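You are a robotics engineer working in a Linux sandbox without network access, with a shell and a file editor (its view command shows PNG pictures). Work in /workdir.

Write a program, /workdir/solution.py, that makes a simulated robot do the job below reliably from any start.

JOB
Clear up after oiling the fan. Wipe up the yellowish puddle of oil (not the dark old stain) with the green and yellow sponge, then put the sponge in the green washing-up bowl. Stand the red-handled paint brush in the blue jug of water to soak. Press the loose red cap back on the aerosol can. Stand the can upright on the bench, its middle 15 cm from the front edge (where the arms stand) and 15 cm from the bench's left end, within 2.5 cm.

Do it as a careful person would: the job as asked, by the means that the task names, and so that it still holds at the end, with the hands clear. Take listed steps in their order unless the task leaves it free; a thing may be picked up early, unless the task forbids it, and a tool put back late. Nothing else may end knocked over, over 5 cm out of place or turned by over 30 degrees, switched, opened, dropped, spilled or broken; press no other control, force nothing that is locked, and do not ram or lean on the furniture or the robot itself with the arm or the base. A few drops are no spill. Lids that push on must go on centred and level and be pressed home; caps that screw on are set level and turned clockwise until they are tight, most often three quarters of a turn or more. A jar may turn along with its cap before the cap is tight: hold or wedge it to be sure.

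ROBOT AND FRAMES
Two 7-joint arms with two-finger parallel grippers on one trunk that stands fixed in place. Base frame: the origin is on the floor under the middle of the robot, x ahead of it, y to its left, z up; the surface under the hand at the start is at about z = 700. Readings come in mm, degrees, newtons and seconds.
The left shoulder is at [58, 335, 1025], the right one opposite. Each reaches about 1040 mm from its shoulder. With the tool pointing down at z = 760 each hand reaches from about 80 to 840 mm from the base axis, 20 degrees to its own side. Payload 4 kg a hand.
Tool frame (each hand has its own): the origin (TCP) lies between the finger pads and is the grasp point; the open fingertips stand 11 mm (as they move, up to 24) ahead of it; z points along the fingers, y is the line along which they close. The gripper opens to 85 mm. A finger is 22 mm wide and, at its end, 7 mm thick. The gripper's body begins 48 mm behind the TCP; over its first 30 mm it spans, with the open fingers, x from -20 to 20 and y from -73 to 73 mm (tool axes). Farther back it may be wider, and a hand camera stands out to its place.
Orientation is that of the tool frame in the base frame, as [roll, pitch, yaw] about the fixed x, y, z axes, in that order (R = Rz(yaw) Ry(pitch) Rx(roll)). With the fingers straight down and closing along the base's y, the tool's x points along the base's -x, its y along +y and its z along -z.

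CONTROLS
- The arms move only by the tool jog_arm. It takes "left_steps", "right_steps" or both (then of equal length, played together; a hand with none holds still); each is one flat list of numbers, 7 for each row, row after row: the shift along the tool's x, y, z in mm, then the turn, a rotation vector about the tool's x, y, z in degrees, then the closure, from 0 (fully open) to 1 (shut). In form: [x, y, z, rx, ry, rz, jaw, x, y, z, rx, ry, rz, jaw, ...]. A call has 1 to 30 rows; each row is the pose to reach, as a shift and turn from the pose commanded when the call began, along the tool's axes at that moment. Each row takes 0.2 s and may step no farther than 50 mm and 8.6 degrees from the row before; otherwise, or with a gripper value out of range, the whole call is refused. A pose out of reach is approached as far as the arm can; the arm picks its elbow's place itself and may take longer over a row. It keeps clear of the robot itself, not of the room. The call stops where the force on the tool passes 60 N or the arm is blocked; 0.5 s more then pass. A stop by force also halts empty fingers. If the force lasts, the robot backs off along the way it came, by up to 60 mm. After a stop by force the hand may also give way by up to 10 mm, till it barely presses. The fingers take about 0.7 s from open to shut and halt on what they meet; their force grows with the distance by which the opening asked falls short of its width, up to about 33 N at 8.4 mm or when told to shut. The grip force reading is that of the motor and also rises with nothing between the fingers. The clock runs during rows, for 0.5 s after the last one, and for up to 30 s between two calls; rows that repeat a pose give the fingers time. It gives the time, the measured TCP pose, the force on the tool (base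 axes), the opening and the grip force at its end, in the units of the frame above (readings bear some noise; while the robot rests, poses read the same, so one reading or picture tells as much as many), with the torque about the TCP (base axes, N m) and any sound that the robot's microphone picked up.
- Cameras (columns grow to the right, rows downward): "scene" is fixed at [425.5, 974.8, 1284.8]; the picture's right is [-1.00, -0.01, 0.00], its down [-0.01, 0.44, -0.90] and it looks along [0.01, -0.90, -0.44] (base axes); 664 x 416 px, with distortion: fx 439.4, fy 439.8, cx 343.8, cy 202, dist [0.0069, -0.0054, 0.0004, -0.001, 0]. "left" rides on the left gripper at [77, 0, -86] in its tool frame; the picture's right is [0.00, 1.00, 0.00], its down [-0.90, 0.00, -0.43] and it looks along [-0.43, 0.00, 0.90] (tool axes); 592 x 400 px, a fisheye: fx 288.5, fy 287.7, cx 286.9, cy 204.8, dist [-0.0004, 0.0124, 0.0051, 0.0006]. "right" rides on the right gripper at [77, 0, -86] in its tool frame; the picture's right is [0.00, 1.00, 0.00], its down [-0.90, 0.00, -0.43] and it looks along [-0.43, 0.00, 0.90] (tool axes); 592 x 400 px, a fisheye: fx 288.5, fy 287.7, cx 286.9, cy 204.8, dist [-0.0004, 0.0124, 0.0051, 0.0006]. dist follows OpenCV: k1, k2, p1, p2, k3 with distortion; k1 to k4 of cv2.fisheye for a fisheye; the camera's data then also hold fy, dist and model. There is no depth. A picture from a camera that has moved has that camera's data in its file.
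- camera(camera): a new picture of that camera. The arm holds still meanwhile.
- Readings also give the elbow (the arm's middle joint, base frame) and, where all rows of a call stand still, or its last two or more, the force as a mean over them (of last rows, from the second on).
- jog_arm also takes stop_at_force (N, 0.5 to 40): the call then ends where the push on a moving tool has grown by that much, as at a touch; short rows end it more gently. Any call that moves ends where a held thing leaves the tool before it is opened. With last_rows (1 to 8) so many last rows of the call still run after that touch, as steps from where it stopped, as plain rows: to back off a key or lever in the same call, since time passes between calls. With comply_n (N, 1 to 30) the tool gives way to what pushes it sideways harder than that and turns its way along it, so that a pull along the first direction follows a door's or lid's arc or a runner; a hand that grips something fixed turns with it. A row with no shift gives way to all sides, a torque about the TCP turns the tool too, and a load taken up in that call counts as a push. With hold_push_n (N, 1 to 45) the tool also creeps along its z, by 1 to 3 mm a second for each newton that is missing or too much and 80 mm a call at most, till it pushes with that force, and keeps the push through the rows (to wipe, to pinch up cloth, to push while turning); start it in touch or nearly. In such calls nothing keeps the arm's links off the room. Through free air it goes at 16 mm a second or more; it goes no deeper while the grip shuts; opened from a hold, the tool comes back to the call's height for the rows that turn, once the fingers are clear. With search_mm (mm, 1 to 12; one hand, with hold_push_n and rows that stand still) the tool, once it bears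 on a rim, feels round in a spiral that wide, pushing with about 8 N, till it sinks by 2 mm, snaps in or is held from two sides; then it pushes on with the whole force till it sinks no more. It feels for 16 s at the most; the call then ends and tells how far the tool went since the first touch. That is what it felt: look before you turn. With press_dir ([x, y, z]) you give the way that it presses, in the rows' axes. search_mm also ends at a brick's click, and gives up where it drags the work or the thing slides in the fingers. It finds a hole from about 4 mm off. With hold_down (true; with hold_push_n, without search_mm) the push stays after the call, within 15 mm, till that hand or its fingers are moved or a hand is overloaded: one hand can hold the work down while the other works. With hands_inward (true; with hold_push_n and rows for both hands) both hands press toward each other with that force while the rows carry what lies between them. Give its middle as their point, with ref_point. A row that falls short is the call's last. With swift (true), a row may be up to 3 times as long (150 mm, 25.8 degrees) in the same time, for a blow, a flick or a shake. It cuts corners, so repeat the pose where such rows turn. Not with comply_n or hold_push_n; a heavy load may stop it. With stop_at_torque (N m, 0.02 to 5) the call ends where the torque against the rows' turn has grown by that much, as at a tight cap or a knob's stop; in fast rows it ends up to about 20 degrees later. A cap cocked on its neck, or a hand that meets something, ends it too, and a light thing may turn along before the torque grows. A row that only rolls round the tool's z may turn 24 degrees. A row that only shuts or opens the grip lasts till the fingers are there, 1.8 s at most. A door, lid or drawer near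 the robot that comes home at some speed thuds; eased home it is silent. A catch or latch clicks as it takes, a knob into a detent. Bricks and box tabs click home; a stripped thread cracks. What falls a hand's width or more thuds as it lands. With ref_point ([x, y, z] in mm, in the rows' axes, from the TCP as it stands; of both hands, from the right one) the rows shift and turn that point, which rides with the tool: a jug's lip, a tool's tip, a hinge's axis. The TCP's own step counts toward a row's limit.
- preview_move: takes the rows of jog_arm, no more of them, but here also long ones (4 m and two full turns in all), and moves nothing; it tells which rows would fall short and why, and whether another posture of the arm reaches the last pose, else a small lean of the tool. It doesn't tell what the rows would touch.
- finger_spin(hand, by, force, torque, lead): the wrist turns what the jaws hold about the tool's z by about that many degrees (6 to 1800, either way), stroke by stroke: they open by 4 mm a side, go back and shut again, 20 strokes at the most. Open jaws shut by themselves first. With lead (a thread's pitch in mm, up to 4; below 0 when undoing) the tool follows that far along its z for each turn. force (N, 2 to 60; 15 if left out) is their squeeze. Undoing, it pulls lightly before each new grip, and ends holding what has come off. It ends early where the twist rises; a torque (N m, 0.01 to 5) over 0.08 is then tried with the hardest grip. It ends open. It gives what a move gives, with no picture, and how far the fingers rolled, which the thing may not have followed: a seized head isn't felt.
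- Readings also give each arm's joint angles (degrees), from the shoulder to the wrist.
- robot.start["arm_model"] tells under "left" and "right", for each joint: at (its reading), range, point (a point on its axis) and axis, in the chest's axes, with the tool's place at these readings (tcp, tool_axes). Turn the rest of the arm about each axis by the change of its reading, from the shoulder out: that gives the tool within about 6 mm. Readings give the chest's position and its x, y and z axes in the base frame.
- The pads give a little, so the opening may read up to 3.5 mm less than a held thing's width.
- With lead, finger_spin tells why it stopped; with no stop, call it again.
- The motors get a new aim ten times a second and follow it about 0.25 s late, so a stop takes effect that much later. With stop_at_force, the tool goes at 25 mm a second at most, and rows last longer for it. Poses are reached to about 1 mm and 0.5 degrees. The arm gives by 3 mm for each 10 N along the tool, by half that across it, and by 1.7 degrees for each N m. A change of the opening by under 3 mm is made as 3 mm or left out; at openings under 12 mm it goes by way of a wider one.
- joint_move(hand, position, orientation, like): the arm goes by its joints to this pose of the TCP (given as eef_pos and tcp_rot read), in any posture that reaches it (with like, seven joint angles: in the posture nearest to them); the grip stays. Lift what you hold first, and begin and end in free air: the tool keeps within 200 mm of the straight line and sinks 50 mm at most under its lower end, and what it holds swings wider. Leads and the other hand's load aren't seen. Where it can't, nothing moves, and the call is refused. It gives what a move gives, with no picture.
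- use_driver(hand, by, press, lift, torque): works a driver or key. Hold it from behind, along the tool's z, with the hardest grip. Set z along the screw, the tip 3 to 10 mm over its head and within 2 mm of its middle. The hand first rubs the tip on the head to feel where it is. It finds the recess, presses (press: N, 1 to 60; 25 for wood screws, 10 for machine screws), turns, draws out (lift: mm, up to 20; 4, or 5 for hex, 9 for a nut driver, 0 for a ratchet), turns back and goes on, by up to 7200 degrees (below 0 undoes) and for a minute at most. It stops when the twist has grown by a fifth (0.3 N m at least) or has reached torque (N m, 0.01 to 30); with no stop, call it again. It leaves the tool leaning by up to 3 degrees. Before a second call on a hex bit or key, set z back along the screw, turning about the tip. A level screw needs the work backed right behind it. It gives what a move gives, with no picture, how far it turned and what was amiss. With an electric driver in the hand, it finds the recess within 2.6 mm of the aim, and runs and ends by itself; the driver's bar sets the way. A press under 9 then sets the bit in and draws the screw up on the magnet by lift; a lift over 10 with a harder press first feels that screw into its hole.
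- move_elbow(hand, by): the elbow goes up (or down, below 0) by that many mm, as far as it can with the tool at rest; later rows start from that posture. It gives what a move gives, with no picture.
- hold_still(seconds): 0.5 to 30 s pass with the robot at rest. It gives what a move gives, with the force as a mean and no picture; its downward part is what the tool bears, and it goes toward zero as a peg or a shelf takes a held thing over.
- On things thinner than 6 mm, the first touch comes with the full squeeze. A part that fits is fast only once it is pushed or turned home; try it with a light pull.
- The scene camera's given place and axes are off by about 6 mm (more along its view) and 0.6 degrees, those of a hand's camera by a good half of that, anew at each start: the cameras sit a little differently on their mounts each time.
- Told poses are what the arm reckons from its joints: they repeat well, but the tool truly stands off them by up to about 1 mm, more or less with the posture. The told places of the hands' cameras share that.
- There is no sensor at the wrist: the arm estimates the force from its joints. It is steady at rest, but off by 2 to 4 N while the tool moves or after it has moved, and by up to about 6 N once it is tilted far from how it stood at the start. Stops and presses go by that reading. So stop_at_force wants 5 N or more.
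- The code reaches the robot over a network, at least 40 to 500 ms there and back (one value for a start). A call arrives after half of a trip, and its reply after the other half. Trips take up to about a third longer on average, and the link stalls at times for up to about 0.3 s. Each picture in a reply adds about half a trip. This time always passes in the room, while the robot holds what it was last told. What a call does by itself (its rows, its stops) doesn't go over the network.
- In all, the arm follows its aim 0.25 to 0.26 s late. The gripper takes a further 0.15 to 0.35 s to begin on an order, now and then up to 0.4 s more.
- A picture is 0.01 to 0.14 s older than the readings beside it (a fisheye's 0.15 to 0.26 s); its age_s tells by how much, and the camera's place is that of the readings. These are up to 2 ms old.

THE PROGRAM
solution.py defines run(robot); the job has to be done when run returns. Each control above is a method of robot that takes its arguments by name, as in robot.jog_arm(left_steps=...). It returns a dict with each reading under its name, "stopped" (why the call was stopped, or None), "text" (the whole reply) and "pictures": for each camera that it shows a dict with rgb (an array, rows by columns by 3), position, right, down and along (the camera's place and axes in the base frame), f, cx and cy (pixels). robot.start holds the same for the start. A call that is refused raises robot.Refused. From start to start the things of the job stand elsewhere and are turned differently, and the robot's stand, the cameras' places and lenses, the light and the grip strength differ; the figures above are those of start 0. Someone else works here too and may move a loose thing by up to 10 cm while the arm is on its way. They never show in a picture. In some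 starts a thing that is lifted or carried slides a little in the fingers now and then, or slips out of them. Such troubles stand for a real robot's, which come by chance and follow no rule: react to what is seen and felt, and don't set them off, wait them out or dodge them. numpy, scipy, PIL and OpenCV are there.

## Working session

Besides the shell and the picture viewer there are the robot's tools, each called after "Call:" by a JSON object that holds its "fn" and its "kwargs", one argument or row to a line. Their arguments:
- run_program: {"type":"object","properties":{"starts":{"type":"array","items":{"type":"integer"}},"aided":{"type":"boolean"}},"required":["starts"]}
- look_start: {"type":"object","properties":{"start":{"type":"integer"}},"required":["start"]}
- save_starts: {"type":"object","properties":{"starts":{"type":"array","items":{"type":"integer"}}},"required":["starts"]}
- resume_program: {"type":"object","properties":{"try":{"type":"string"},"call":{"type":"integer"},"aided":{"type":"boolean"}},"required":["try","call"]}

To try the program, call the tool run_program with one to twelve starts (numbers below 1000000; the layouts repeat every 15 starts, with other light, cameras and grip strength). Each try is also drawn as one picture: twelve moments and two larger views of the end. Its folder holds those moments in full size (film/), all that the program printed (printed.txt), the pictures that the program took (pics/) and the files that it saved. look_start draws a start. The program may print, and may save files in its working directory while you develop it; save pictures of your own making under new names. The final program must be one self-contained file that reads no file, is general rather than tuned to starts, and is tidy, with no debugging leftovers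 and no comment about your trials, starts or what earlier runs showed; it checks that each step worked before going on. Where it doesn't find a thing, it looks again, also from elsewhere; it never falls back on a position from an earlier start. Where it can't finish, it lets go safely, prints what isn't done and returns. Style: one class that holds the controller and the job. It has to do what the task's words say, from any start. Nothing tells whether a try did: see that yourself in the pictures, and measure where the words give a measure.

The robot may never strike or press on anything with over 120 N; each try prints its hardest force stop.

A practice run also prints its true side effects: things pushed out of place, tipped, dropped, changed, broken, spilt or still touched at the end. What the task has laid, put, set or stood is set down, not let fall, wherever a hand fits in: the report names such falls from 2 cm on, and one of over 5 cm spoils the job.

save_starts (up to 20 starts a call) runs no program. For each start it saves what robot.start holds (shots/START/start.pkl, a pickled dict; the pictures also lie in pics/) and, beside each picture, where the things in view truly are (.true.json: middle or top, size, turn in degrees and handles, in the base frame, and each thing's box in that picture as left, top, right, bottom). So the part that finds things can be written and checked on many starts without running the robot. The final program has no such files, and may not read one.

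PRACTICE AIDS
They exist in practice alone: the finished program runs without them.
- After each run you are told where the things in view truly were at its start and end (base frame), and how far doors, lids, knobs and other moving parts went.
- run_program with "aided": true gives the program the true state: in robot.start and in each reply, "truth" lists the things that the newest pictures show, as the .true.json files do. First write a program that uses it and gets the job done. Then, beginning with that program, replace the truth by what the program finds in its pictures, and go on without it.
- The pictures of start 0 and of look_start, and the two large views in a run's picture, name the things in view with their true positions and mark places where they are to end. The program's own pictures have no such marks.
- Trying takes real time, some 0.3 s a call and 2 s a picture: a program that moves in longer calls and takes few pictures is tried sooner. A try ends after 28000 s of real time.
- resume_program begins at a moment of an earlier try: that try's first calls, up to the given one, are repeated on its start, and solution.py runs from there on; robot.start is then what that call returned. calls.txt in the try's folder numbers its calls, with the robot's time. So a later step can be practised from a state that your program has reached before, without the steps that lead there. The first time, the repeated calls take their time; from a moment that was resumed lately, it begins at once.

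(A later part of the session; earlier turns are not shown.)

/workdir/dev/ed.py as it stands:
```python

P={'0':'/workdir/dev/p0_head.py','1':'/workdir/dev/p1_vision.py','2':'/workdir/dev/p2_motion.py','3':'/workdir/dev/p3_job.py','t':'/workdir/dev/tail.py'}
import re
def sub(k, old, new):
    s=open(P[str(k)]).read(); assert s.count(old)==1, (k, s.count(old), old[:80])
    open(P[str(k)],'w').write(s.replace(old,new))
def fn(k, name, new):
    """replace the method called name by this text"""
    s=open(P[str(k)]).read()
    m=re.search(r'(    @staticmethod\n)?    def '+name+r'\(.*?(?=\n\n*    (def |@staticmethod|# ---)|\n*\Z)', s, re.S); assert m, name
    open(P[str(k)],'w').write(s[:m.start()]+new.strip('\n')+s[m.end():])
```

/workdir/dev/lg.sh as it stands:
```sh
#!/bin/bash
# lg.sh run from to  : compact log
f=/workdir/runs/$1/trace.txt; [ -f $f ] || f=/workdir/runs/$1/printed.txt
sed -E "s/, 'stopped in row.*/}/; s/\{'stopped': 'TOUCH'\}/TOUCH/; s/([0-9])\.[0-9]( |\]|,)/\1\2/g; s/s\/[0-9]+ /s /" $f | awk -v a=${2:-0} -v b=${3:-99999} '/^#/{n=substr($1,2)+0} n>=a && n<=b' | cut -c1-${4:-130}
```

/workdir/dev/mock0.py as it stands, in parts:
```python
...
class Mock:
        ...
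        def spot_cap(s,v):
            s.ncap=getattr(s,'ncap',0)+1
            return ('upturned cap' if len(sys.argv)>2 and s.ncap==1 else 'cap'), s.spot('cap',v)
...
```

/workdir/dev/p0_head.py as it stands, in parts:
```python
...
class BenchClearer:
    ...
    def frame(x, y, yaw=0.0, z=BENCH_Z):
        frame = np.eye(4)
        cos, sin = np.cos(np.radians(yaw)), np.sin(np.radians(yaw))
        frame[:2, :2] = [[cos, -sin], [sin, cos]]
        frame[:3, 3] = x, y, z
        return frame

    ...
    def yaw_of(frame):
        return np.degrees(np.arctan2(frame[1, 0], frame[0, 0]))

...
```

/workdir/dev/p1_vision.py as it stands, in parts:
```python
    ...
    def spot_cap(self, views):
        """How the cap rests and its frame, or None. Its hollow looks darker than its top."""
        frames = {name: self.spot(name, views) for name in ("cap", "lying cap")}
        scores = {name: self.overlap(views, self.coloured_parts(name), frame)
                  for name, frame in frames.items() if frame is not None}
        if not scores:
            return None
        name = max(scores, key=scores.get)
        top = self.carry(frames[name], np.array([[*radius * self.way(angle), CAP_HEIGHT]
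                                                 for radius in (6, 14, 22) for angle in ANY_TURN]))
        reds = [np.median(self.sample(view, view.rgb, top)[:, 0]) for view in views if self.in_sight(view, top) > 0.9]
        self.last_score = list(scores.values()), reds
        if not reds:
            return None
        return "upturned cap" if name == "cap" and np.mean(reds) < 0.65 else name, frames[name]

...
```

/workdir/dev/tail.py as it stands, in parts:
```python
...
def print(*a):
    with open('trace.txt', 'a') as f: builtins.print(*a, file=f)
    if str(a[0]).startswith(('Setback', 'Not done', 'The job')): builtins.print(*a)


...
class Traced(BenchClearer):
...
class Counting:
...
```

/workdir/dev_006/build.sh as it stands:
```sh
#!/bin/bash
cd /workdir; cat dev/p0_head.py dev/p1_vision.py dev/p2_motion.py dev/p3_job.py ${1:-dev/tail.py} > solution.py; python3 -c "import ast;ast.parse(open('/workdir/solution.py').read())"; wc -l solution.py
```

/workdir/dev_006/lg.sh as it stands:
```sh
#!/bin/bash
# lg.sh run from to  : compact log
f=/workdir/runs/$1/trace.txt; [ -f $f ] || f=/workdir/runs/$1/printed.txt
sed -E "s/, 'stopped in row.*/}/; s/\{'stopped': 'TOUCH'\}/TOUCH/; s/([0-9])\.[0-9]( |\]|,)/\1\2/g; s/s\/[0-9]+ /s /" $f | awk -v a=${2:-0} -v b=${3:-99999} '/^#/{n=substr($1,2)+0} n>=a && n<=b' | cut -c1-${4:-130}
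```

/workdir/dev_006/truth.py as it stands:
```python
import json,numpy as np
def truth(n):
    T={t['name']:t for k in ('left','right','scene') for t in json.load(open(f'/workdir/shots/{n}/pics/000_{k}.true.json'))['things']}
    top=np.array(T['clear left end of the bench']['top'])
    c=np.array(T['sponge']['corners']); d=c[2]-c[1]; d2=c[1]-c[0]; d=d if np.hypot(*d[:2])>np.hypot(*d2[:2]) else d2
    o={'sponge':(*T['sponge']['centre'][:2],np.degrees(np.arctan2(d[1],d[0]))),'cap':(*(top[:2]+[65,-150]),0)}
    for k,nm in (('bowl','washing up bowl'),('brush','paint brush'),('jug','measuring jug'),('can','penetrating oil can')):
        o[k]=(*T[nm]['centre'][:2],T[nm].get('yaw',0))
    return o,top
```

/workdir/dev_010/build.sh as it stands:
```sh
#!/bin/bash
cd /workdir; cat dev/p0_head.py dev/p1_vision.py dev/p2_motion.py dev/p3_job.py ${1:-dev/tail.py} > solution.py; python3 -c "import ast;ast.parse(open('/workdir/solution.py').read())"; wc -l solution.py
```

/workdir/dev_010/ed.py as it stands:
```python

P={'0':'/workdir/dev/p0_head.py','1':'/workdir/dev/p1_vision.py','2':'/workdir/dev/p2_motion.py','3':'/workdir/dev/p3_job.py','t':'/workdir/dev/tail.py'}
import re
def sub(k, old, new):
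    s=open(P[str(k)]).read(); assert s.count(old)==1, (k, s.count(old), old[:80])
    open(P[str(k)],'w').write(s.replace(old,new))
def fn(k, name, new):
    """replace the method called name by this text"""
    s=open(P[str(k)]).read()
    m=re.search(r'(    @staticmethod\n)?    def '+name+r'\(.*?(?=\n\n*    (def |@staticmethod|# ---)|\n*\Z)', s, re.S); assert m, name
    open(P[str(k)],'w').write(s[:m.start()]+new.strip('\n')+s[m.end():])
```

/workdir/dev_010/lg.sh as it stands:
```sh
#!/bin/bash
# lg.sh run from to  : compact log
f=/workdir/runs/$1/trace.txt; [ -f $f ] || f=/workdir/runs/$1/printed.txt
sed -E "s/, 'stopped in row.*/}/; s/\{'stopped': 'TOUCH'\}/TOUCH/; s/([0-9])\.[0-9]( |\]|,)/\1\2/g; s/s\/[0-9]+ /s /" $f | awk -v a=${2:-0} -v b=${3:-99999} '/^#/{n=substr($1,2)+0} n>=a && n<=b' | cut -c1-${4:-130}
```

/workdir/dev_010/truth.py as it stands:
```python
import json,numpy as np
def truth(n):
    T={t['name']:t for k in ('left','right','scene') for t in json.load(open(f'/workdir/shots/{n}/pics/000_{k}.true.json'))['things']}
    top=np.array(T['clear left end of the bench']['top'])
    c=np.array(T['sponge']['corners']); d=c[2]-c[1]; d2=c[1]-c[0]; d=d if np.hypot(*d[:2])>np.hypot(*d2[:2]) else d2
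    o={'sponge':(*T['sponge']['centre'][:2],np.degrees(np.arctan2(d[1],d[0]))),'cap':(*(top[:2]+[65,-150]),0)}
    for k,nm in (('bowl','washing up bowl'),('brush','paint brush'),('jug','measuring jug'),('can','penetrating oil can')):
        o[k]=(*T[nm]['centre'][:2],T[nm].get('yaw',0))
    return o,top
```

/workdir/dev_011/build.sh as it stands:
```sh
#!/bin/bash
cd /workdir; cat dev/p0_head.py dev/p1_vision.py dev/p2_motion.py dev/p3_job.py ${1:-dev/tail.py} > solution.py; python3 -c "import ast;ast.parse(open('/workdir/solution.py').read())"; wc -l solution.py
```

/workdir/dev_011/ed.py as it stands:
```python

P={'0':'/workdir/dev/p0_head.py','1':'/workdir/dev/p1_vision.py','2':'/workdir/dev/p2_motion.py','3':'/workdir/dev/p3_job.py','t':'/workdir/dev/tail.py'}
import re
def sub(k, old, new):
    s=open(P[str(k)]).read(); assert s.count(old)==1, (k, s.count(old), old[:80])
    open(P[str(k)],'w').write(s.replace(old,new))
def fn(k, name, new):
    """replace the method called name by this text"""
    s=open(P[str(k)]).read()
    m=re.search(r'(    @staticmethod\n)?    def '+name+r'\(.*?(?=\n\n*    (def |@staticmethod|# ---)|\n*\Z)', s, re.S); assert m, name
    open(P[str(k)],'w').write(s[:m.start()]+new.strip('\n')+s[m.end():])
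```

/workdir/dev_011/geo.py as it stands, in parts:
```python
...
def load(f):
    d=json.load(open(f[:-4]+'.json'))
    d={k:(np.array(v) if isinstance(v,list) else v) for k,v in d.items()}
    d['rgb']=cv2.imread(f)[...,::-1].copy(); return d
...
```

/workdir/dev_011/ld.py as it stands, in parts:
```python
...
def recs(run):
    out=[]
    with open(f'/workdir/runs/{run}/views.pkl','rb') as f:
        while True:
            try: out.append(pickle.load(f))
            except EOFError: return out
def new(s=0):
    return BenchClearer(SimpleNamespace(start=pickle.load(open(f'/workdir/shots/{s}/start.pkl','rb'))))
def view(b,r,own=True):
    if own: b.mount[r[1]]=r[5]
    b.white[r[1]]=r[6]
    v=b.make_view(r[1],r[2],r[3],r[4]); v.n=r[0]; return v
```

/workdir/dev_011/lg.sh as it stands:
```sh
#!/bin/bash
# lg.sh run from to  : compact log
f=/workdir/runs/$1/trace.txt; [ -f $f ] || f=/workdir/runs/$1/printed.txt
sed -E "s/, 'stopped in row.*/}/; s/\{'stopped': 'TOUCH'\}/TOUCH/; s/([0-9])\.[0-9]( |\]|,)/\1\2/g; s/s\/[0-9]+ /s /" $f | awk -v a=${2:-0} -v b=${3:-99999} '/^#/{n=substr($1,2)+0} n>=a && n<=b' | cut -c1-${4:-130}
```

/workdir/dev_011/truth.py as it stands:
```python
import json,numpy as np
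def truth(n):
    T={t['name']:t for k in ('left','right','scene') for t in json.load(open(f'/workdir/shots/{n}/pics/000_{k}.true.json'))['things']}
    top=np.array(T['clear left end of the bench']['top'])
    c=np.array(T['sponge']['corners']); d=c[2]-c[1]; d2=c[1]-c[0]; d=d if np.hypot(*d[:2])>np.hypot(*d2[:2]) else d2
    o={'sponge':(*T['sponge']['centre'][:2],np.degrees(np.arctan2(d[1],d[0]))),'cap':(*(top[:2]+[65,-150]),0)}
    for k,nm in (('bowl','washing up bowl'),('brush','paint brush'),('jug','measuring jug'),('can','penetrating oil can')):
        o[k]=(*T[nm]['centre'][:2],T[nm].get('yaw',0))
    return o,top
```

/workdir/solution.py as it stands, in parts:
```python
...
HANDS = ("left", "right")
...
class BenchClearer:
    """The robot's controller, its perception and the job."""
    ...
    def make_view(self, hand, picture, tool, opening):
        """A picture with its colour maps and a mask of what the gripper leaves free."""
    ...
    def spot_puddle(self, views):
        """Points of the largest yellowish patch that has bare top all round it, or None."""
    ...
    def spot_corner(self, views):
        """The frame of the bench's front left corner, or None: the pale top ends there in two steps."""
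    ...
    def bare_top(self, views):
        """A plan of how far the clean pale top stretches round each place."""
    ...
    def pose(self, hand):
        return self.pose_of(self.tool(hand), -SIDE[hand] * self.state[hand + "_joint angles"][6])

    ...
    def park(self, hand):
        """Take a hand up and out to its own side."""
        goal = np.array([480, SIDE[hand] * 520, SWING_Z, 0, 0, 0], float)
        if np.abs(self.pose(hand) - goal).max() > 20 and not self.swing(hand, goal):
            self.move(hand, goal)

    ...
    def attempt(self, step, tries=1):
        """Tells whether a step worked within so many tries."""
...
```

```bash
cd /workdir; cat > dev/mkresume.py <<'E'
"""mkresume.py RUN CALL STEP... : dev build that goes on from a moment of a try"""
import sys,pickle,re,base64,zlib,subprocess
sys.path.insert(0,'/workdir')
import numpy as np
subprocess.run(['dev/build.sh'])
import solution as S
run,call,steps=sys.argv[1],int(sys.argv[2]),sys.argv[3:]
V=[]
with open(f'runs/{run}/views.pkl','rb') as f:
    try:
        while True: V.append(pickle.load(f))
    except EOFError: pass
n=int(run.split('start')[1])
st=pickle.load(open(f'shots/{n%15}/start.pkl','rb'))
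class R: start=st
B=S.BenchClearer(R)
for v in V:
    if v[0]<=call+1: B.mount[v[1]],B.white[v[1]]=v[5],v[6]; things=v[7]
views=[B.make_view(v[1],v[2],v[3],v[4]) for v in V[:8]]
B.corner=B.spot_corner(views); B.oil=B.spot_puddle(views); B.bare_room=B.bare_top(views).astype(np.uint8)
state=dict(mount=B.mount,white=B.white,things=things,corner=B.corner,oil=B.oil,bare_room=B.bare_room)
print({k:v[:3,3].round() for k,v in things.items()})
blob=base64.b64encode(zlib.compress(pickle.dumps((state,st['arm_model'])))).decode()
open('dev/tail_resume.py','w').write(open('dev/tail.py').read()+f'''

def run(robot):
    import base64, zlib
    state, model = pickle.loads(zlib.decompress(base64.b64decode("{blob}")))
    robot.start.setdefault("arm_model", model)
    Traced.bench_colour = lambda s, p: None
    robot.start.setdefault("pictures", {{}})
    for h in HANDS: robot.start["pictures"].setdefault(h, None)
    B = Traced(Counting(robot))
    B.__dict__.update(state)
    B.settled = {{"brush", "jug"}} if "brush" in B.things and B.things["brush"][2, 3] > 740 else set()
    B.active = min(HANDS, key=lambda h: abs(B.pose(h)[1]))
    B.last_seen = dict.fromkeys(("cap", "brush", "sponge"), B.pose(B.active)[:2])
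    done = [B.attempt(getattr(B, s), 4) for s in {steps}]
    B.attempt(lambda: B.park(B.active))
    print("The job", done)
''')
subprocess.run(['dev/build.sh','dev/tail_resume.py'])
E
python3 dev/mkresume.py 011_start83 159 cap_can stand_can; head -5 runs/011_start83/calls.txt; ls runs/011_start83; grep -c . runs/011_start83/calls.txt
```

```text
1530 solution.py
1547 solution.py
{'bowl': array([856., 274., 700.]), 'jug': array([ 342., -315.,  700.]), 'can': array([352., -46., 700.]), 'brush': array([ 344., -343.,  799.])}
1 0.1 s camera
2 0.3 s camera
3 7.0 s joint_move
4 13.9 s joint_move
5 14.1 s preview_move
calls.txt
film
film.png
pics
printed.txt
solution.py
trace.txt
views.pkl
551
```

Call:
{"fn": "resume_program", "kwargs": {
  "try": "011_start83",
  "call": 159
}}

```text
start 83: the program ran to its end; ended at 459 s after 114 calls; force stops 0; side effects: none; picture: runs/012_start83/film.png
truly, at the start (base frame, mm): sponge middle [899.0, 47.0, 716.0]; washing up bowl middle [859.0, 274.0, 775.0], turned 86.0 degrees; paint brush middle [574.0, -136.0, 708.0], turned 88.0 degrees; measuring jug middle [343.0, -323.0, 772.0], turned -110.0 degrees; penetrating oil can middle [353.0, -46.0, 781.0], turned 26.0 degrees; clear left end of the bench top [525.0, 180.0, 700.0], turned -90.0 degrees; lid middle [590.0, 30.0, 723.0], turned -90.0 degrees
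truly, at the end (base frame, mm): washing up bowl middle [859.0, 274.0, 775.0], turned 86.0 degrees; paint brush middle [348.0, -329.0, 801.0], turned 88.0 degrees; measuring jug middle [343.0, -323.0, 772.0], turned -110.0 degrees; penetrating oil can middle [419.0, 297.0, 781.0], turned 25.0 degrees; clear left end of the bench top [525.0, 180.0, 700.0], turned -90.0 degrees; lid middle [419.0, 297.0, 853.0], turned 51.0 degrees; black sling bag middle [631.0, -646.0, 722.0]; fifth rim clip of the small front guard middle [755.0, -604.0, 779.0], turned to 70.0 degrees (shut 0.0, open 70.0); fourth rim clip of the small front guard middle [747.0, -373.0, 779.0], turned to 70.0 degrees (shut 0.0, open 70.0)
truly, parts that move: fifth rim clip of the small front guard turns from 0 (shut) to 70 (open) degrees: 70 at the start, 70 to 70 on the way, 70 at the end; fourth rim clip of the small front guard turns from 0 (shut) to 70 (open) degrees: 70 at the start, 70 to 70 on the way, 70 at the end; spray bottle trigger turns from 0 (shut) to 20 (open) degrees: -0 at the start, -0 to -0 on the way, -0 at the end
The job [True, True]
```

```bash
cd /workdir; dev/lg.sh 012_start83 0 120 150
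```

```text
> cap_can()
> place_cap(left)
> right_cap(left)
#1 look left 
#3 290s l [554 241 994 -29 0 -0] F[-1 0 0] o85 g0 q[3 29 -11 78 6 73 15]  
#4 look left 
#5 look left 
#7 293s l [520 133 977 -30 12 -7] F[-0 1 1] o85 g0 q[12 21 -14 97 4 48 4]  
#8 look left 
  = spot(cap,[v4,v8]) (361,38,700 8d) q0.90
  = spot(lying cap,[v4,v8]) (369,41,700 148d) q0.90
  = spot_cap([v4,v8]) [upturned cap,(361,38,700 8d)] q[[929.20,861.27],[0.39]]
> pick(left,upturned cap,FINE)
#10 299s l [387 102 908 -111 -17 -44] F[-1 4 1] o85 g0 q[-33 48 -56 110 -13 47 107]  
#11 look left 
  = relocate(can,v11) (350,-44,700 0d) q0.45
#12 302s l [386 101 784 -112 -17 -44] F[-0 2 1] o85 g0 q[-29 64 -48 112 -6 32 114]  
#13 look left 
  = relocate(upturned cap,v13) (364,41,700 8d) q0.88
#14 303s l [379 80 760 -112 -18 -44] F[-1 2 1] o85 g0 q[-26 67 -47 112 -6 28 113]  
#15 306s l [365 46 727 -112 -18 -44] F[-0 2 2] o85 g0 q[-21 72 -46 113 -5 21 113] [10] 
#16 308s l [366 46 728 -112 -17 -44] F[-1 2 3] o61 g8 q[-21 72 -46 113 -5 20 113]  
#18 311s l [365 46 738 -112 -18 -44] F[-1 3 1] o60 g15 q[-21 71 -47 113 -5 22 112]  
#18 311s l [365 46 738 -112 -18 -44] F[-1 3 1] o60 g15 q[-21 71 -47 113 -5 22 112]  
#19 312s l [389 105 793 -112 -17 -44] F[-0 2 0] o60 g16 q[-29 62 -48 112 -6 34 113]  
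  = pick(left,upturned cap,FINE) True q0.88
> put_aside(left,left)
#21 316s l [389 104 940 -112 -18 -44] F[-0 3 0] o60 g16 q[-35 46 -59 108 -13 51 105]  
#22 321s l [405 188 940 -119 21 36] F[1 -0 1] o60 g16 q[33 30 -28 110 50 78 32]  
#23 323s l [405 186 783 -120 20 36] F[1 0 1] o60 g16 q[39 50 -21 115 63 64 12]  
#24 look left 
#25 324s l [406 187 766 -120 21 36] F[0 -0 0] o60 g16 q[39 52 -20 114 64 62 10]  
#26 327s l [405 187 739 -120 21 37] F[1 -0 6] o60 g17 q[40 56 -18 114 66 61 7] [7] 
#27 329s l [405 187 739 -120 21 37] F[2 -0 0] o85 g0 q[40 56 -18 114 66 61 7]  
#28 331s l [384 149 785 -120 21 37] F[0 0 0] o85 g0 q[44 51 -22 111 58 68 12]  
> pick(left,lying cap,FINE)
#30 333s l [383 150 910 -120 21 36] F[1 -0 -0] o85 g0 q[40 35 -27 108 49 78 26]  
#31 337s l [442 252 910 -120 -23 -41] F[-1 3 1] o85 g0 q[-43 55 -53 90 -1 74 116]  
#32 look left 
#33 339s l [442 251 794 -119 -24 -41] F[-1 1 1] o85 g0 q[-40 67 -48 91 5 64 120]  
#34 look left 
  = relocate(lying cap,v34) (408,193,700 -120d) q0.90
#35 340s l [429 230 772 -119 -23 -41] F[0 1 1] o85 g0 q[-39 68 -47 96 6 58 120]  
#36 343s l [410 198 738 -119 -23 -41] F[0 2 1] o85 g0 q[-36 72 -46 99 6 50 119] [10] 
#37 345s l [410 198 738 -119 -23 -41] F[0 2 2] o61 g8 q[-36 71 -46 99 6 50 119]  
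#38 346s l [409 198 749 -119 -23 -41] F[-0 1 1] o61 g8 q[-36 70 -46 100 6 51 118]  
#39 348s l [442 253 805 -119 -23 -41] F[-0 3 0] o61 g8 q[-41 66 -48 92 5 65 120]  
  = pick(left,lying cap,FINE) True q0.90
> put_aside(left,left)
#41 352s l [441 253 940 -119 -23 -41] F[-2 2 0] o61 g8 q[-43 53 -54 89 -3 78 115]  
#42 357s l [405 186 938 -119 20 36] F[1 0 0] o61 g8 q[30 31 -32 110 51 79 31]  
#43 359s l [404 187 774 -120 21 36] F[1 0 0] o61 g7 q[36 52 -24 114 65 66 9]  
#44 look left SLID [-3, -0, 1][-0, -0, -0]
#46 363s l [368 183 774 -119 20 36] F[1 0 0] o61 g9 q[40 51 -26 118 64 65 4]  
#47 look left 
#48 364s l [368 184 755 -119 21 36] F[1 0 0] o61 g8 q[41 54 -24 118 65 64 2]  
#49 367s l [368 183 729 -120 20 36] F[2 -0 1] o61 g8 q[41 58 -23 117 68 62 -1] [7] TOUCH
#50 369s l [368 183 729 -120 20 36] F[2 -0 1] o85 g0 q[41 58 -23 117 68 62 -1]  
#51 371s l [346 145 777 -120 20 36] F[2 0 0] o85 g0 q[44 52 -27 114 59 69 4]  
#52 look left 
#54 373s l [347 146 910 -120 20 36] F[1 -0 -0] o85 g0 q[40 35 -33 111 48 80 21]  
#55 377s l [580 -13 992 -149 -0 0] F[-0 1 -0] o85 g0 q[19 54 -48 42 37 94 100]  
#56 look left 
#57 look left 
#59 379s l [654 117 994 -120 0 -0] F[0 0 1] o85 g0 q[7 54 -45 40 35 94 86]  
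#60 look left 
  = spot(cap,[v56,v60]) (369,192,700 7d) q0.93
  = spot(lying cap,[v56,v60]) (375,185,700 78d) q0.89
  = spot_cap([v56,v60]) [cap,(369,192,700 7d)] q[[1783.32,1628.21],[0.76,0.74]]
  = right_cap(left) None q[[1783.32,1628.21],[0.76,0.74]]
> pick(left,cap,FINE)
#62 383s l [369 192 909 -113 0 -0] F[0 0 1] o85 g0 q[-17 23 -54 117 24 51 64]  
#63 look left 
#64 385s l [369 192 816 -112 0 0] F[0 0 0] o85 g0 q[-6 33 -40 124 38 36 51]  
#65 look left 
  = relocate(cap,v65) (371,192,700 7d) q0.93
#66 386s l [371 192 782 -113 -0 -0] F[-0 1 0] o85 g0 q[-2 38 -35 125 43 30 47]  
#67 389s l [370 192 732 -113 0 0] F[-0 1 -0] o85 g0 q[7 43 -24 127 53 21 38] [10] 
#68 391s l [369 192 732 -113 0 0] F[-1 2 3] o62 g9 q[6 43 -24 127 52 21 38]  
#69 392s l [371 192 742 -113 0 0] F[-0 1 1] o61 g8 q[5 42 -26 126 51 23 40]  
#70 394s l [371 192 827 -112 -0 -0] F[-1 0 0] o61 g8 q[-7 32 -42 122 36 38 53]  
  = pick(left,cap,FINE) True q0.93
> inspect(left,can)
#72 396s l [371 192 940 -112 -0 -0] F[-0 2 1] o61 g9 q[-20 21 -56 113 21 57 67]  
#73 398s l [390 20 940 -120 -0 0] F[0 1 0] o61 g9 q[12 34 -50 93 28 66 52]  
#74 look left 
  = relocate(can,v74) (350,-44,700 0d) q0.68
  = relocate(can,v74) (350,-44,700 0d) q0.68
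  = nozzle_from_above(v74,(350,-44,700 0d)) (351,-44,700 0d) q0.52
  = inspect(left,can) (351,-44,700 0d) q0.52
#76 400s l [350 -43 919 -120 0 -0] F[-0 1 -0] o61 g8 q[23 38 -49 91 31 65 41]  
#77 look left 
#78 403s l [349 -43 875 -120 0 -0] F[-0 0 0] o66 g18 q[24 41 -46 95 34 59 39] [7] 
#79 406s l [350 -44 864 -120 0 0] F[1 1 1] o66 g18 q[25 42 -45 95 35 58 38] [6] TOUCH
#80 408s l [350 -44 855 -120 0 0] F[-0 0 8] o65 g23 q[25 43 -45 96 36 56 38] [20] 
#81 410s l [350 -44 855 -120 0 0] F[-0 0 0] o85 g0 q[25 43 -45 96 35 56 38]  
#82 411s l [350 -43 931 -120 -0 0] F[-1 0 -0] o85 g0 q[23 37 -49 90 30 67 43]  
> press_cap(left)
> inspect(left,capped can)
#84 412s l [388 23 940 -119 -0 0] F[-0 1 1] o85 g0 q[11 34 -50 94 28 66 52]  
#85 look left 
  = relocate(capped can,v85) (348,-43,700 0d) q0.95
  = inspect(left,capped can) (348,-43,700 0d) q0.95
#86 415s l [388 22 940 -119 -0 0] F[-0 1 0] o0 g21 q[11 34 -50 93 28 66 52]  
#87 416s l [347 -42 918 -119 0 0] F[-0 1 0] o0 g21 q[24 37 -47 92 30 64 41]  
#88 419s l [348 -43 900 -119 -0 -0] F[-1 1 1] o0 g17 q[23 39 -48 93 32 62 40] [6] TOUCH
#89 421s l [348 -44 900 -119 0 -0] F[-0 2 2] o0 g16 q[24 39 -47 93 32 62 40] [20] TOUCH
#90 423s l [348 -44 899 -120 0 -0] F[-1 1 3] o0 g17 q[24 39 -47 93 32 62 40] [32] {'stopped': 'TOUCH', 'heard': 'snap'}
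#91 424s l [347 -43 930 -119 -0 -0] F[-0 0 0] o0 g22 q[23 37 -48 90 29 66 42]  
#92 426s l [347 -43 930 -119 -0 -0] F[-0 0 0] o84 g0 q[23 37 -48 90 29 66 42]  
  = press_cap(left) None q0.95
  = cap_can() None q0.95
> stand_can()
> pick(left,capped can,FINE)
#94 428s l [347 -42 943 -119 -0 0] F[-0 -0 0] o84 g0 q[23 36 -49 89 29 68 43]  
#95 look left 
#96 429s l [347 -42 942 -120 0 -0] F[0 1 -0] o84 g0 q[22 36 -49 90 29 67 43]  
#97 look left 
  = relocate(capped can,v97) (348,-43,700 0d) q0.94
#98 430s l [348 -43 908 -119 -0 0] F[-1 1 0] o84 g0 q[24 38 -47 92 31 64 41]  
#99 433s l [348 -42 857 -120 0 -0] F[-0 0 1] o84 g0 q[25 42 -44 96 34 56 38] [10] 
#100 435s l [349 -42 858 -120 0 -0] F[0 0 1] o65 g20 q[25 42 -44 96 34 56 39]  
#101 436s l [348 -43 868 -120 -0 0] F[-0 1 -2] o65 g20 q[25 41 -45 95 33 58 39]  
  = pick(left,capped can,FINE) True q0.94
#103 441s l [383 129 871 -120 -0 0] F[0 0 -2] o65 g21 q[-3 33 -49 112 32 50 56]  
#104 445s l [418 302 870 -120 0 -0] F[-0 1 -2] o65 g21 q[-34 31 -53 117 34 48 81]  
#105 look left 
#106 447s l [418 301 858 -120 0 -0] F[0 0 -3] o65 g20 q[-33 33 -51 117 35 46 80] [7] TOUCH
#107 449s l [418 301 858 -120 0 -0] F[0 0 0] o85 g0 q[-33 33 -51 117 35 46 80]  
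#108 451s l [417 302 923 -120 0 -0] F[-1 0 1] o85 g0 q[-39 27 -58 112 27 56 88]  
> inspect(left,capped can)
#110 452s l [456 368 941 -119 0 -0] F[-0 1 0] o85 g0 q[-45 30 -57 103 28 62 98]  
#111 look left 
  = relocate(capped can,v111) (419,299,700 0d) q0.93
  = inspect(left,capped can) (419,299,700 0d) q0.93
  = stand_can() None q0.93
> swing(left,[480, 520, 1060, 0, 0, 0])
#113 454s l [456 368 1059 -119 0 0] F[-1 1 0] o85 g0 q[-49 23 -63 88 21 81 104]  
  = swing(left,[480, 520, 1060, 0, 0, 0]) True 
The job [True, True]
```

View /workdir/runs/012_start83/film.png

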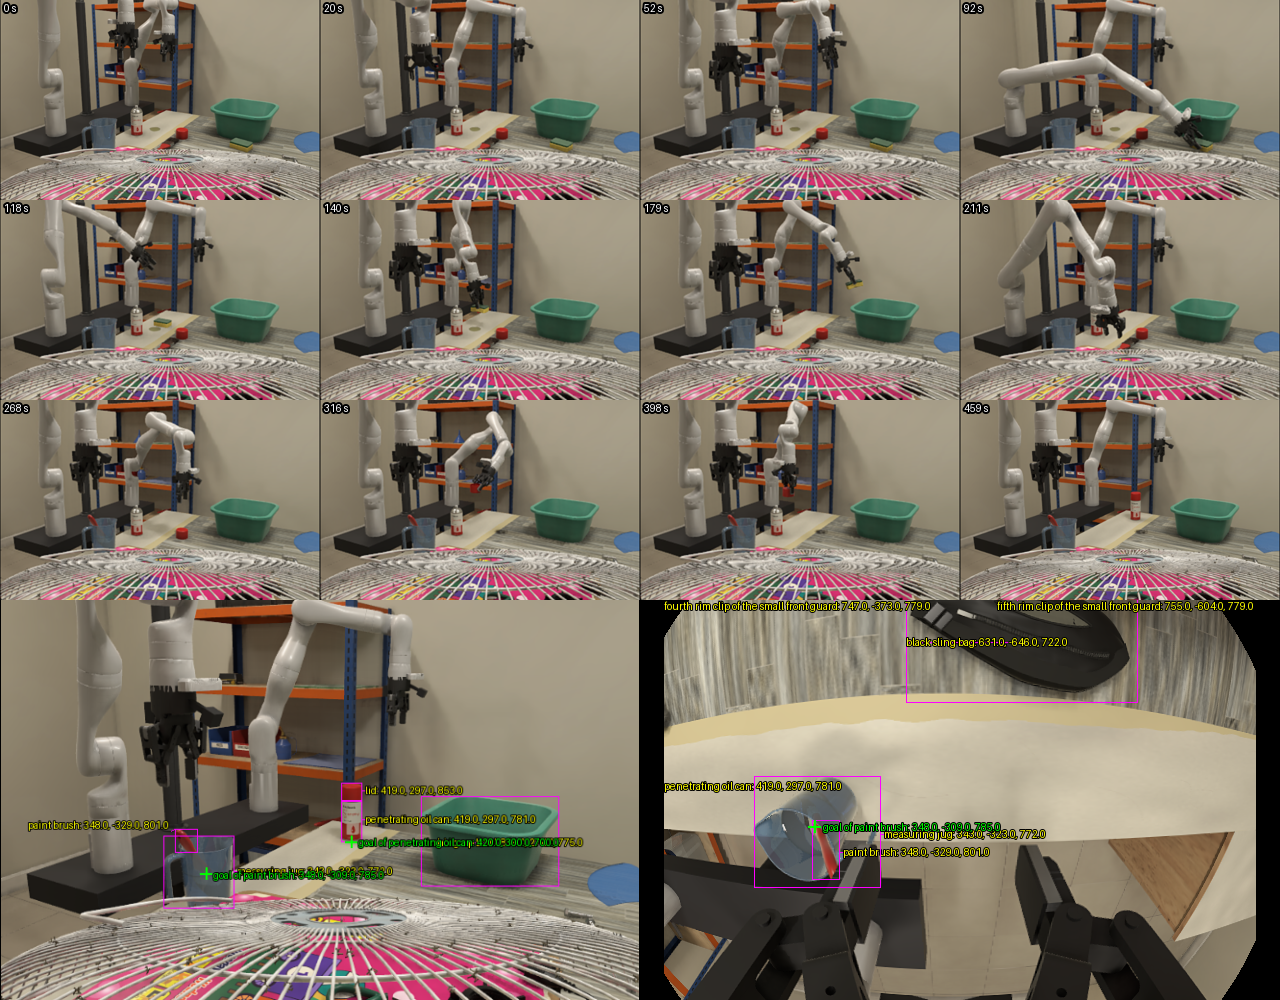

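```bash
cd /workdir; cat dev/capt2.py; cat dev/pv.py; cat dev/ld.py; python3 dev/pv.py 3 1 012_start83:8,11,13,32,34,52,56,60,65
```

```text
import sys,glob,re,os; sys.path.insert(0,'/workdir/dev')
from ld import *
from truth import truth
for d in sorted(glob.glob('/workdir/runs/01[01]_*'))[::2]+['/workdir/runs/011_start83']:
    run=os.path.basename(d); n=int(run.split('start')[1]); o,top=truth(n%15)
    b=new(n%15); b.corner=b.frame(*(top[:2]+[-255,270])); R=recs(run); b.mount.update({r[1]:r[5] for r in R})
    sets=[R[:8]]+[[R[i],R[j]] for i,j in ((2,4),(6,7),(3,6))]
    if n==83: sets=[[r for r in R if r[0] in p] for p in ((163,167),(163,170),(170,271),(163,))]
    for S in sets:
        t=time.time(); V=[view(b,r,False) for r in S]; r=b.spot_cap(V); q=b.last_score
        print(n,r and (r[0],(r[1][:2,3]-o['cap'][:2]).round()), np.round(q[0]) if r else '', np.round(q[1],2) if r else '', end=' | ')
    print()
# pv.py cols scale run:n,n,n ...  -> /tmp/m.png  (pictures by call number, with things drawn if n ends with +)
import sys; sys.path.insert(0,'/workdir/dev')
from ld import *
ims=[];lab=[]
for a in sys.argv[3:]:
    run,ns=a.split(':'); R={r[0]:r for r in recs(run)}; b=new(0)
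    for n in ns.split(','):
        r=R[int(n.rstrip('+'))]; im=np.ascontiguousarray(r[2]['rgb'][...,::-1])
        if n.endswith('+'):
            v=view(b,r); T=dict(r[7])
            if r[8]: T[r[8][0]]=r[3]@r[8][1]
            for name,f in T.items():
                for part in SHAPES[name]:
                    px=b.project(v,b.carry(f,b.outline(part))).astype(np.int32)
                    cv2.polylines(im,[cv2.convexHull(px)],True,(255,0,255),1)
        ims.append(im); lab.append(run.split('start')[1]+':'+n)
mont(ims,'/tmp/m.png',int(sys.argv[1]),float(sys.argv[2]),lab)
import sys,pickle,json,time; sys.path.insert(0,'/workdir/dev')
from types import SimpleNamespace
exec(open('/workdir/dev/p0_head.py').read()+open('/workdir/dev/p1_vision.py').read()+open('/workdir/dev/p2_motion.py').read()+open('/workdir/dev/p3_job.py').read())
from mont import mont
np.set_printoptions(precision=2,suppress=True,linewidth=200)
def recs(run):
    out=[]
    with open(f'/workdir/runs/{run}/views.pkl','rb') as f:
        while True:
            try: out.append(pickle.load(f))
            except EOFError: return out
def new(s=0):
    return BenchClearer(SimpleNamespace(start=pickle.load(open(f'/workdir/shots/{s}/start.pkl','rb'))))
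def view(b,r,own=True):
    if own: b.mount[r[1]]=r[5]
    b.white[r[1]]=r[6]
    v=b.make_view(r[1],r[2],r[3],r[4]); v.n=r[0]; return v
```

View /tmp/m.png

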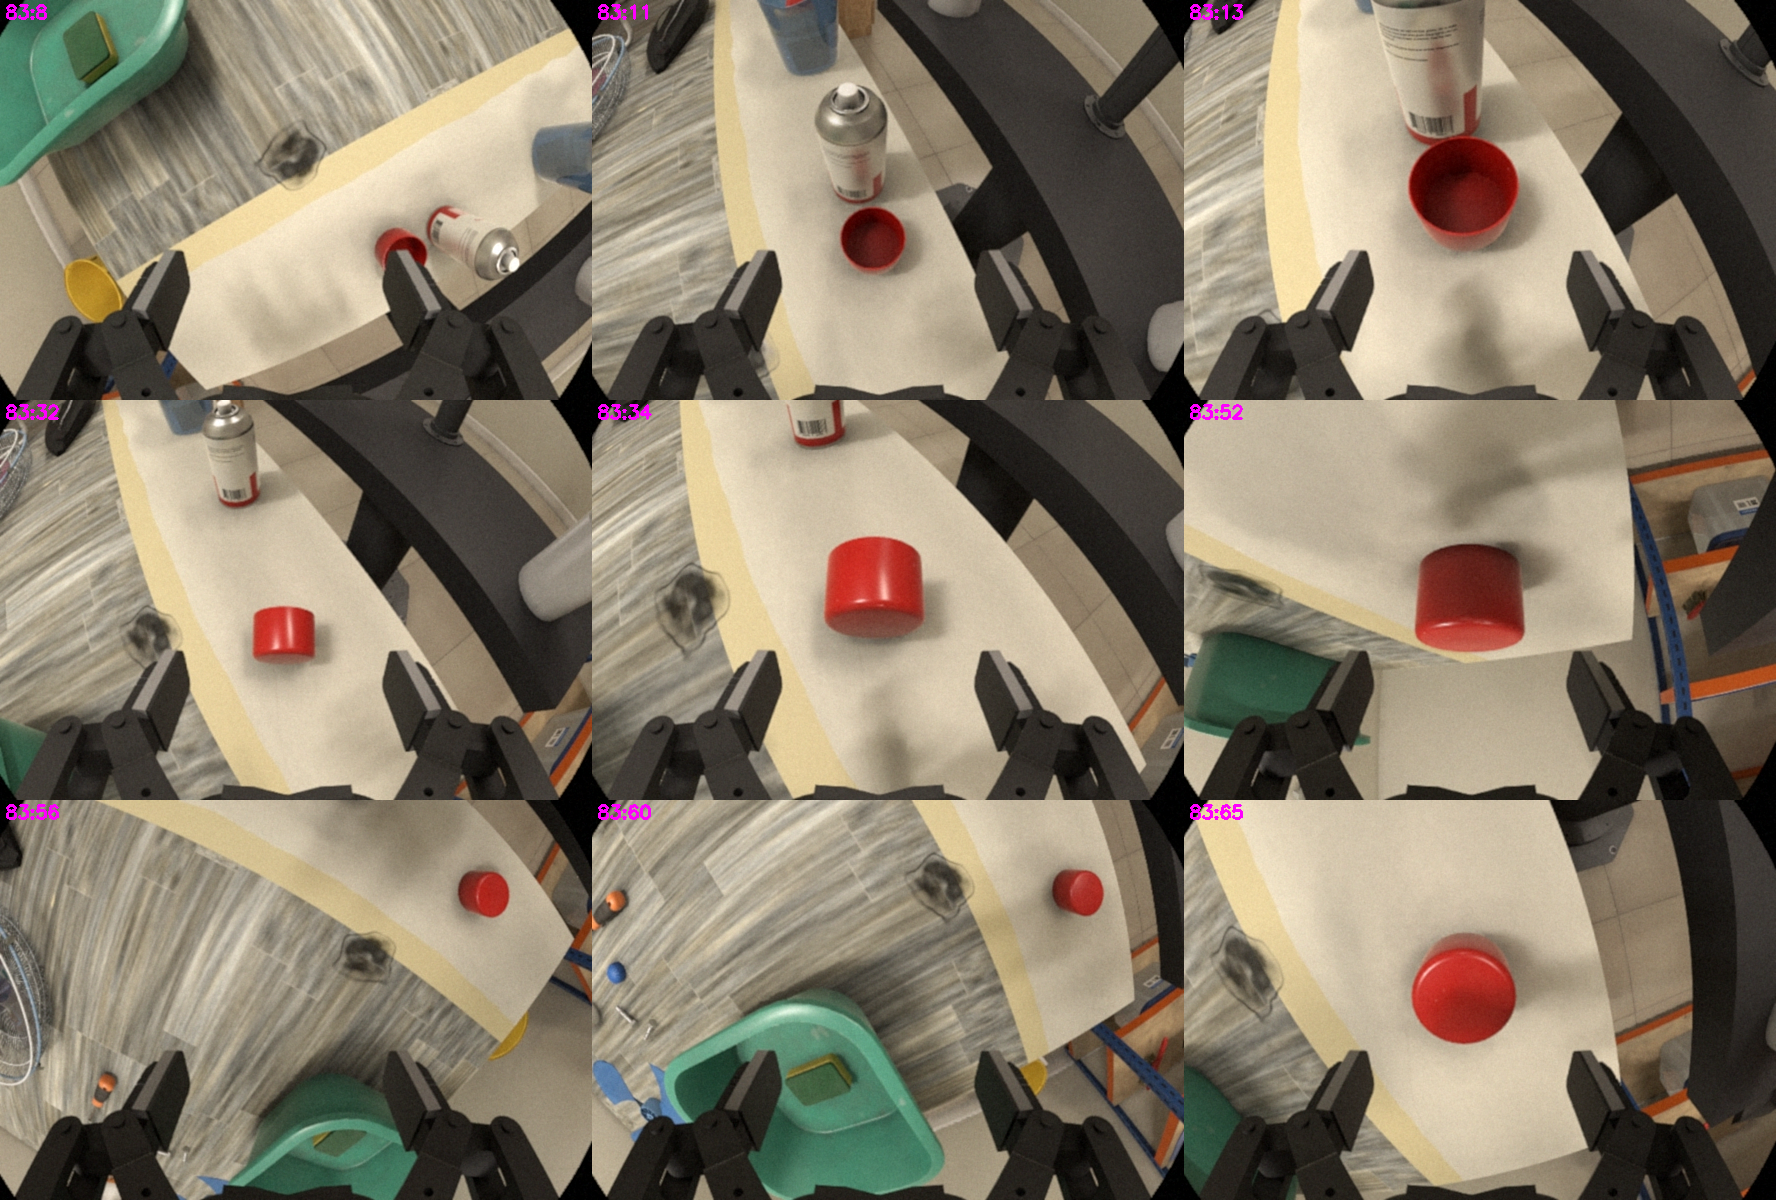

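```bash
cd /workdir; cat > dev/capt3.py <<'E'
import sys,glob,re,os; sys.path.insert(0,'/workdir/dev')
from ld import *
from truth import truth
def prep(run):
    n=int(run.split('start')[1]); o,top=truth(n%15)
    b=new(n%15); b.corner=b.frame(*(top[:2]+[-255,270])); R=recs(run); b.mount.update({r[1]:r[5] for r in R}); return n,o,b,R
n,o,b,R=prep('012_start83')
for p in ((32,),(34,),(32,34),(8,),(11,),(13,),(56,),(60,),(63,),(65,)):
    V=[view(b,r,False) for r in R if r[0] in p]; r=b.spot_cap(V); q=b.last_score
    print(p,r and (r[0],r[1][:2,3].round(),round(b.yaw_of(r[1]))),q)
for d in sorted(glob.glob('/workdir/runs/009_*')+glob.glob('/workdir/runs/01[01]_*')):
    n,o,b,R=prep(os.path.basename(d))
    V=[view(b,r,False) for r in R[:8]]; r=b.spot_cap(V); q=b.last_score
    print(n,r and (r[0],(r[1][:2,3]-o['cap'][:2]).round()), round(q[0][1]/q[0][0],2) if len(q[0])>1 else '', np.round(q[1],2), np.mean(q[1]).round(2))
E
time python3 dev/capt3.py
```

```text
(32,) ('lying cap', array([408., 192.]), 60) ([1183.6162109375, 1298.353515625], [np.float32(0.9184493)])
(34,) ('lying cap', array([408., 193.]), 60) ([3648.903564453125, 3774.220947265625], [np.float32(0.90455294)])
(32, 34) ('lying cap', array([408., 193.]), 60) ([4808.134033203125, 5070.46533203125], [np.float32(0.9178889), np.float32(0.90389454)])
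(8,) None 0.45
(11,) ('upturned cap', array([364.,  41.]), -1) ([1571.37451171875, 1415.73193359375], [np.float32(0.38818085)])
(13,) ('upturned cap', array([363.,  39.]), 4) ([4438.91552734375, 4108.857421875], [np.float32(0.36041903)])
(56,) ('cap', array([370., 192.]), 8) ([892.8984375, 838.9017333984375], [np.float32(0.76065516)])
(60,) ('cap', array([369., 192.]), 2) ([893.9624633789062, 839.504150390625], [np.float32(0.7418672)])
(63,) ('cap', array([370., 191.]), 1) ([1808.6708984375, 1642.5654296875], [np.float32(0.8772571)])
(65,) ('cap', array([371., 193.]), 9) ([4012.619384765625, 3598.53857421875], [np.float32(0.6927475)])
46 ('cap', array([ 0., -1.])) 0.87 [1.04 0.96 1.   0.94 1.12 1.27 1.01] 1.05
47 ('cap', array([-1., -0.])) 0.81 [1.07 0.95 0.96 1.06 1.06 1.03] 1.02
48 ('cap', array([-1.,  0.])) 0.85 [1.07 0.99 0.99 0.95 0.95 0.97] 0.99
49 ('cap', array([-1.,  1.])) 0.83 [1.01 0.89 0.89 0.87 0.9  0.87 0.97] 0.91
50 ('cap', array([-0.,  0.])) 0.8 [1.16 1.04 1.14 1.07 1.04 1.17 1.01] 1.09
51 ('cap', array([1., 1.])) 0.83 [1.02 0.95 0.96 0.99 0.98 0.93] 0.97
53 ('cap', array([-1., -1.])) 0.87 [0.97 1.08 0.95 1.05 0.92 0.98 0.93] 0.98
54 ('cap', array([ 1., -0.])) 0.78 [1.1  0.91 0.88 0.88 0.96 1.07] 0.97
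55 ('cap', array([-1.,  1.])) 0.8 [1.21 1.05 0.95 0.97 1.01 1.01] 1.03
56 ('cap', array([-0.,  2.])) 0.81 [0.99 0.99 0.95 0.95 1.07 1.1 ] 1.01
57 ('cap', array([-1., -0.])) 0.78 [1.29 0.97 0.87 1.12 1.12 1.04] 1.07
59 ('cap', array([-1.,  1.])) 0.81 [1.1  0.81 0.84 0.92 1.04 1.1  0.97] 0.97
58 ('cap', array([-1.,  1.])) 0.83 [1.24 0.96 1.1  1.08 0.98 1.08 1.14 1.04] 1.08
60 ('cap', array([0., 1.])) 0.84 [1.02 0.82 0.92 1.   0.96 0.98] 0.95
61 ('cap', array([-0., -0.])) 0.85 [1.1  0.92 0.87 0.95 1.02 1.18 1.  ] 1.01
62 ('cap', array([-1., -1.])) 0.85 [1.24 0.96 0.99 1.14 1.1  1.15] 1.1
63 ('cap', array([1., 0.])) 0.84 [1.07 1.   1.05 0.9  0.95 0.95] 0.99
64 ('cap', array([-2., -0.])) 0.86 [1.07 0.93 0.93 0.89 0.9  0.79 0.88] 0.91
66 ('cap', array([-2.,  1.])) 0.83 [1.19 0.89 0.94 1.01 0.98 0.96] 0.99
67 ('cap', array([1., 0.])) 0.83 [1.   1.08 1.   0.95 1.   1.  ] 1.0
68 ('cap', array([-1.,  0.])) 0.85 [1.02 0.8  0.85 0.81 0.96 0.9  0.86] 0.89
69 ('cap', array([-2., -0.])) 0.79 [0.98 1.   0.97 0.97 0.93 0.95] 0.96
71 ('cap', array([-0.,  0.])) 0.79 [1.04 1.   1.01 0.85 0.92 0.87] 0.95
74 ('cap', array([-1.,  0.])) 0.79 [1.05 1.02 0.99 1.   0.94 1.   0.95] 0.99
75 ('cap', array([-1.,  0.])) 0.83 [1.16 0.98 0.98 0.98 0.94 0.9 ] 0.99
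76 ('cap', array([ 1., -0.])) 0.81 [1.06 1.02 1.09 0.99 0.98 1.15 0.99] 1.04
77 ('cap', array([-1.,  2.])) 0.78 [1.18 0.95 1.05 1.04 0.97 1.02] 1.03
78 ('cap', array([-2.,  1.])) 0.81 [1.19 1.07 0.93 1.01 1.   1.06] 1.04
79 ('cap', array([-0.,  0.])) 0.83 [1.09 0.99 0.97 1.02 1.01 1.04] 1.02
80 ('cap', array([-1., -1.])) 0.84 [1.31 1.02 1.07 0.97 1.15 1.37 1.14] 1.15
81 ('cap', array([-1.,  1.])) 0.79 [1.15 0.84 0.91 1.06 1.03 1.1 ] 1.01
82 ('cap', array([ 1., -1.])) 0.83 [1.06 1.   0.91 0.98 0.99 1.02] 0.99
83 ('cap', array([-1.,  1.])) 0.84 [1.12 1.02 1.05 1.02 0.97 0.9  0.97] 1.01
84 ('cap', array([-1.,  1.])) 0.79 [1.08 0.96 0.97 0.95 0.99 1.02] 1.0
85 ('cap', array([ 0., -0.])) 0.83 [1.04 1.09 1.01 1.11 1.   1.04] 1.05
87 ('cap', array([-0.,  2.])) 0.79 [0.98 0.92 0.9  0.89 0.96 0.94] 0.93
real	1m41.771s
user	1m39.353s
sys	0m1.681s
```

```bash
cd /workdir/dev; python3 - <<'E'
from ed import *
sub(1,"np.mean(reds) < 0.65","np.mean(reds) < 0.58")
E
cd ..; dev/build.sh
```

```text
1530 solution.py
```

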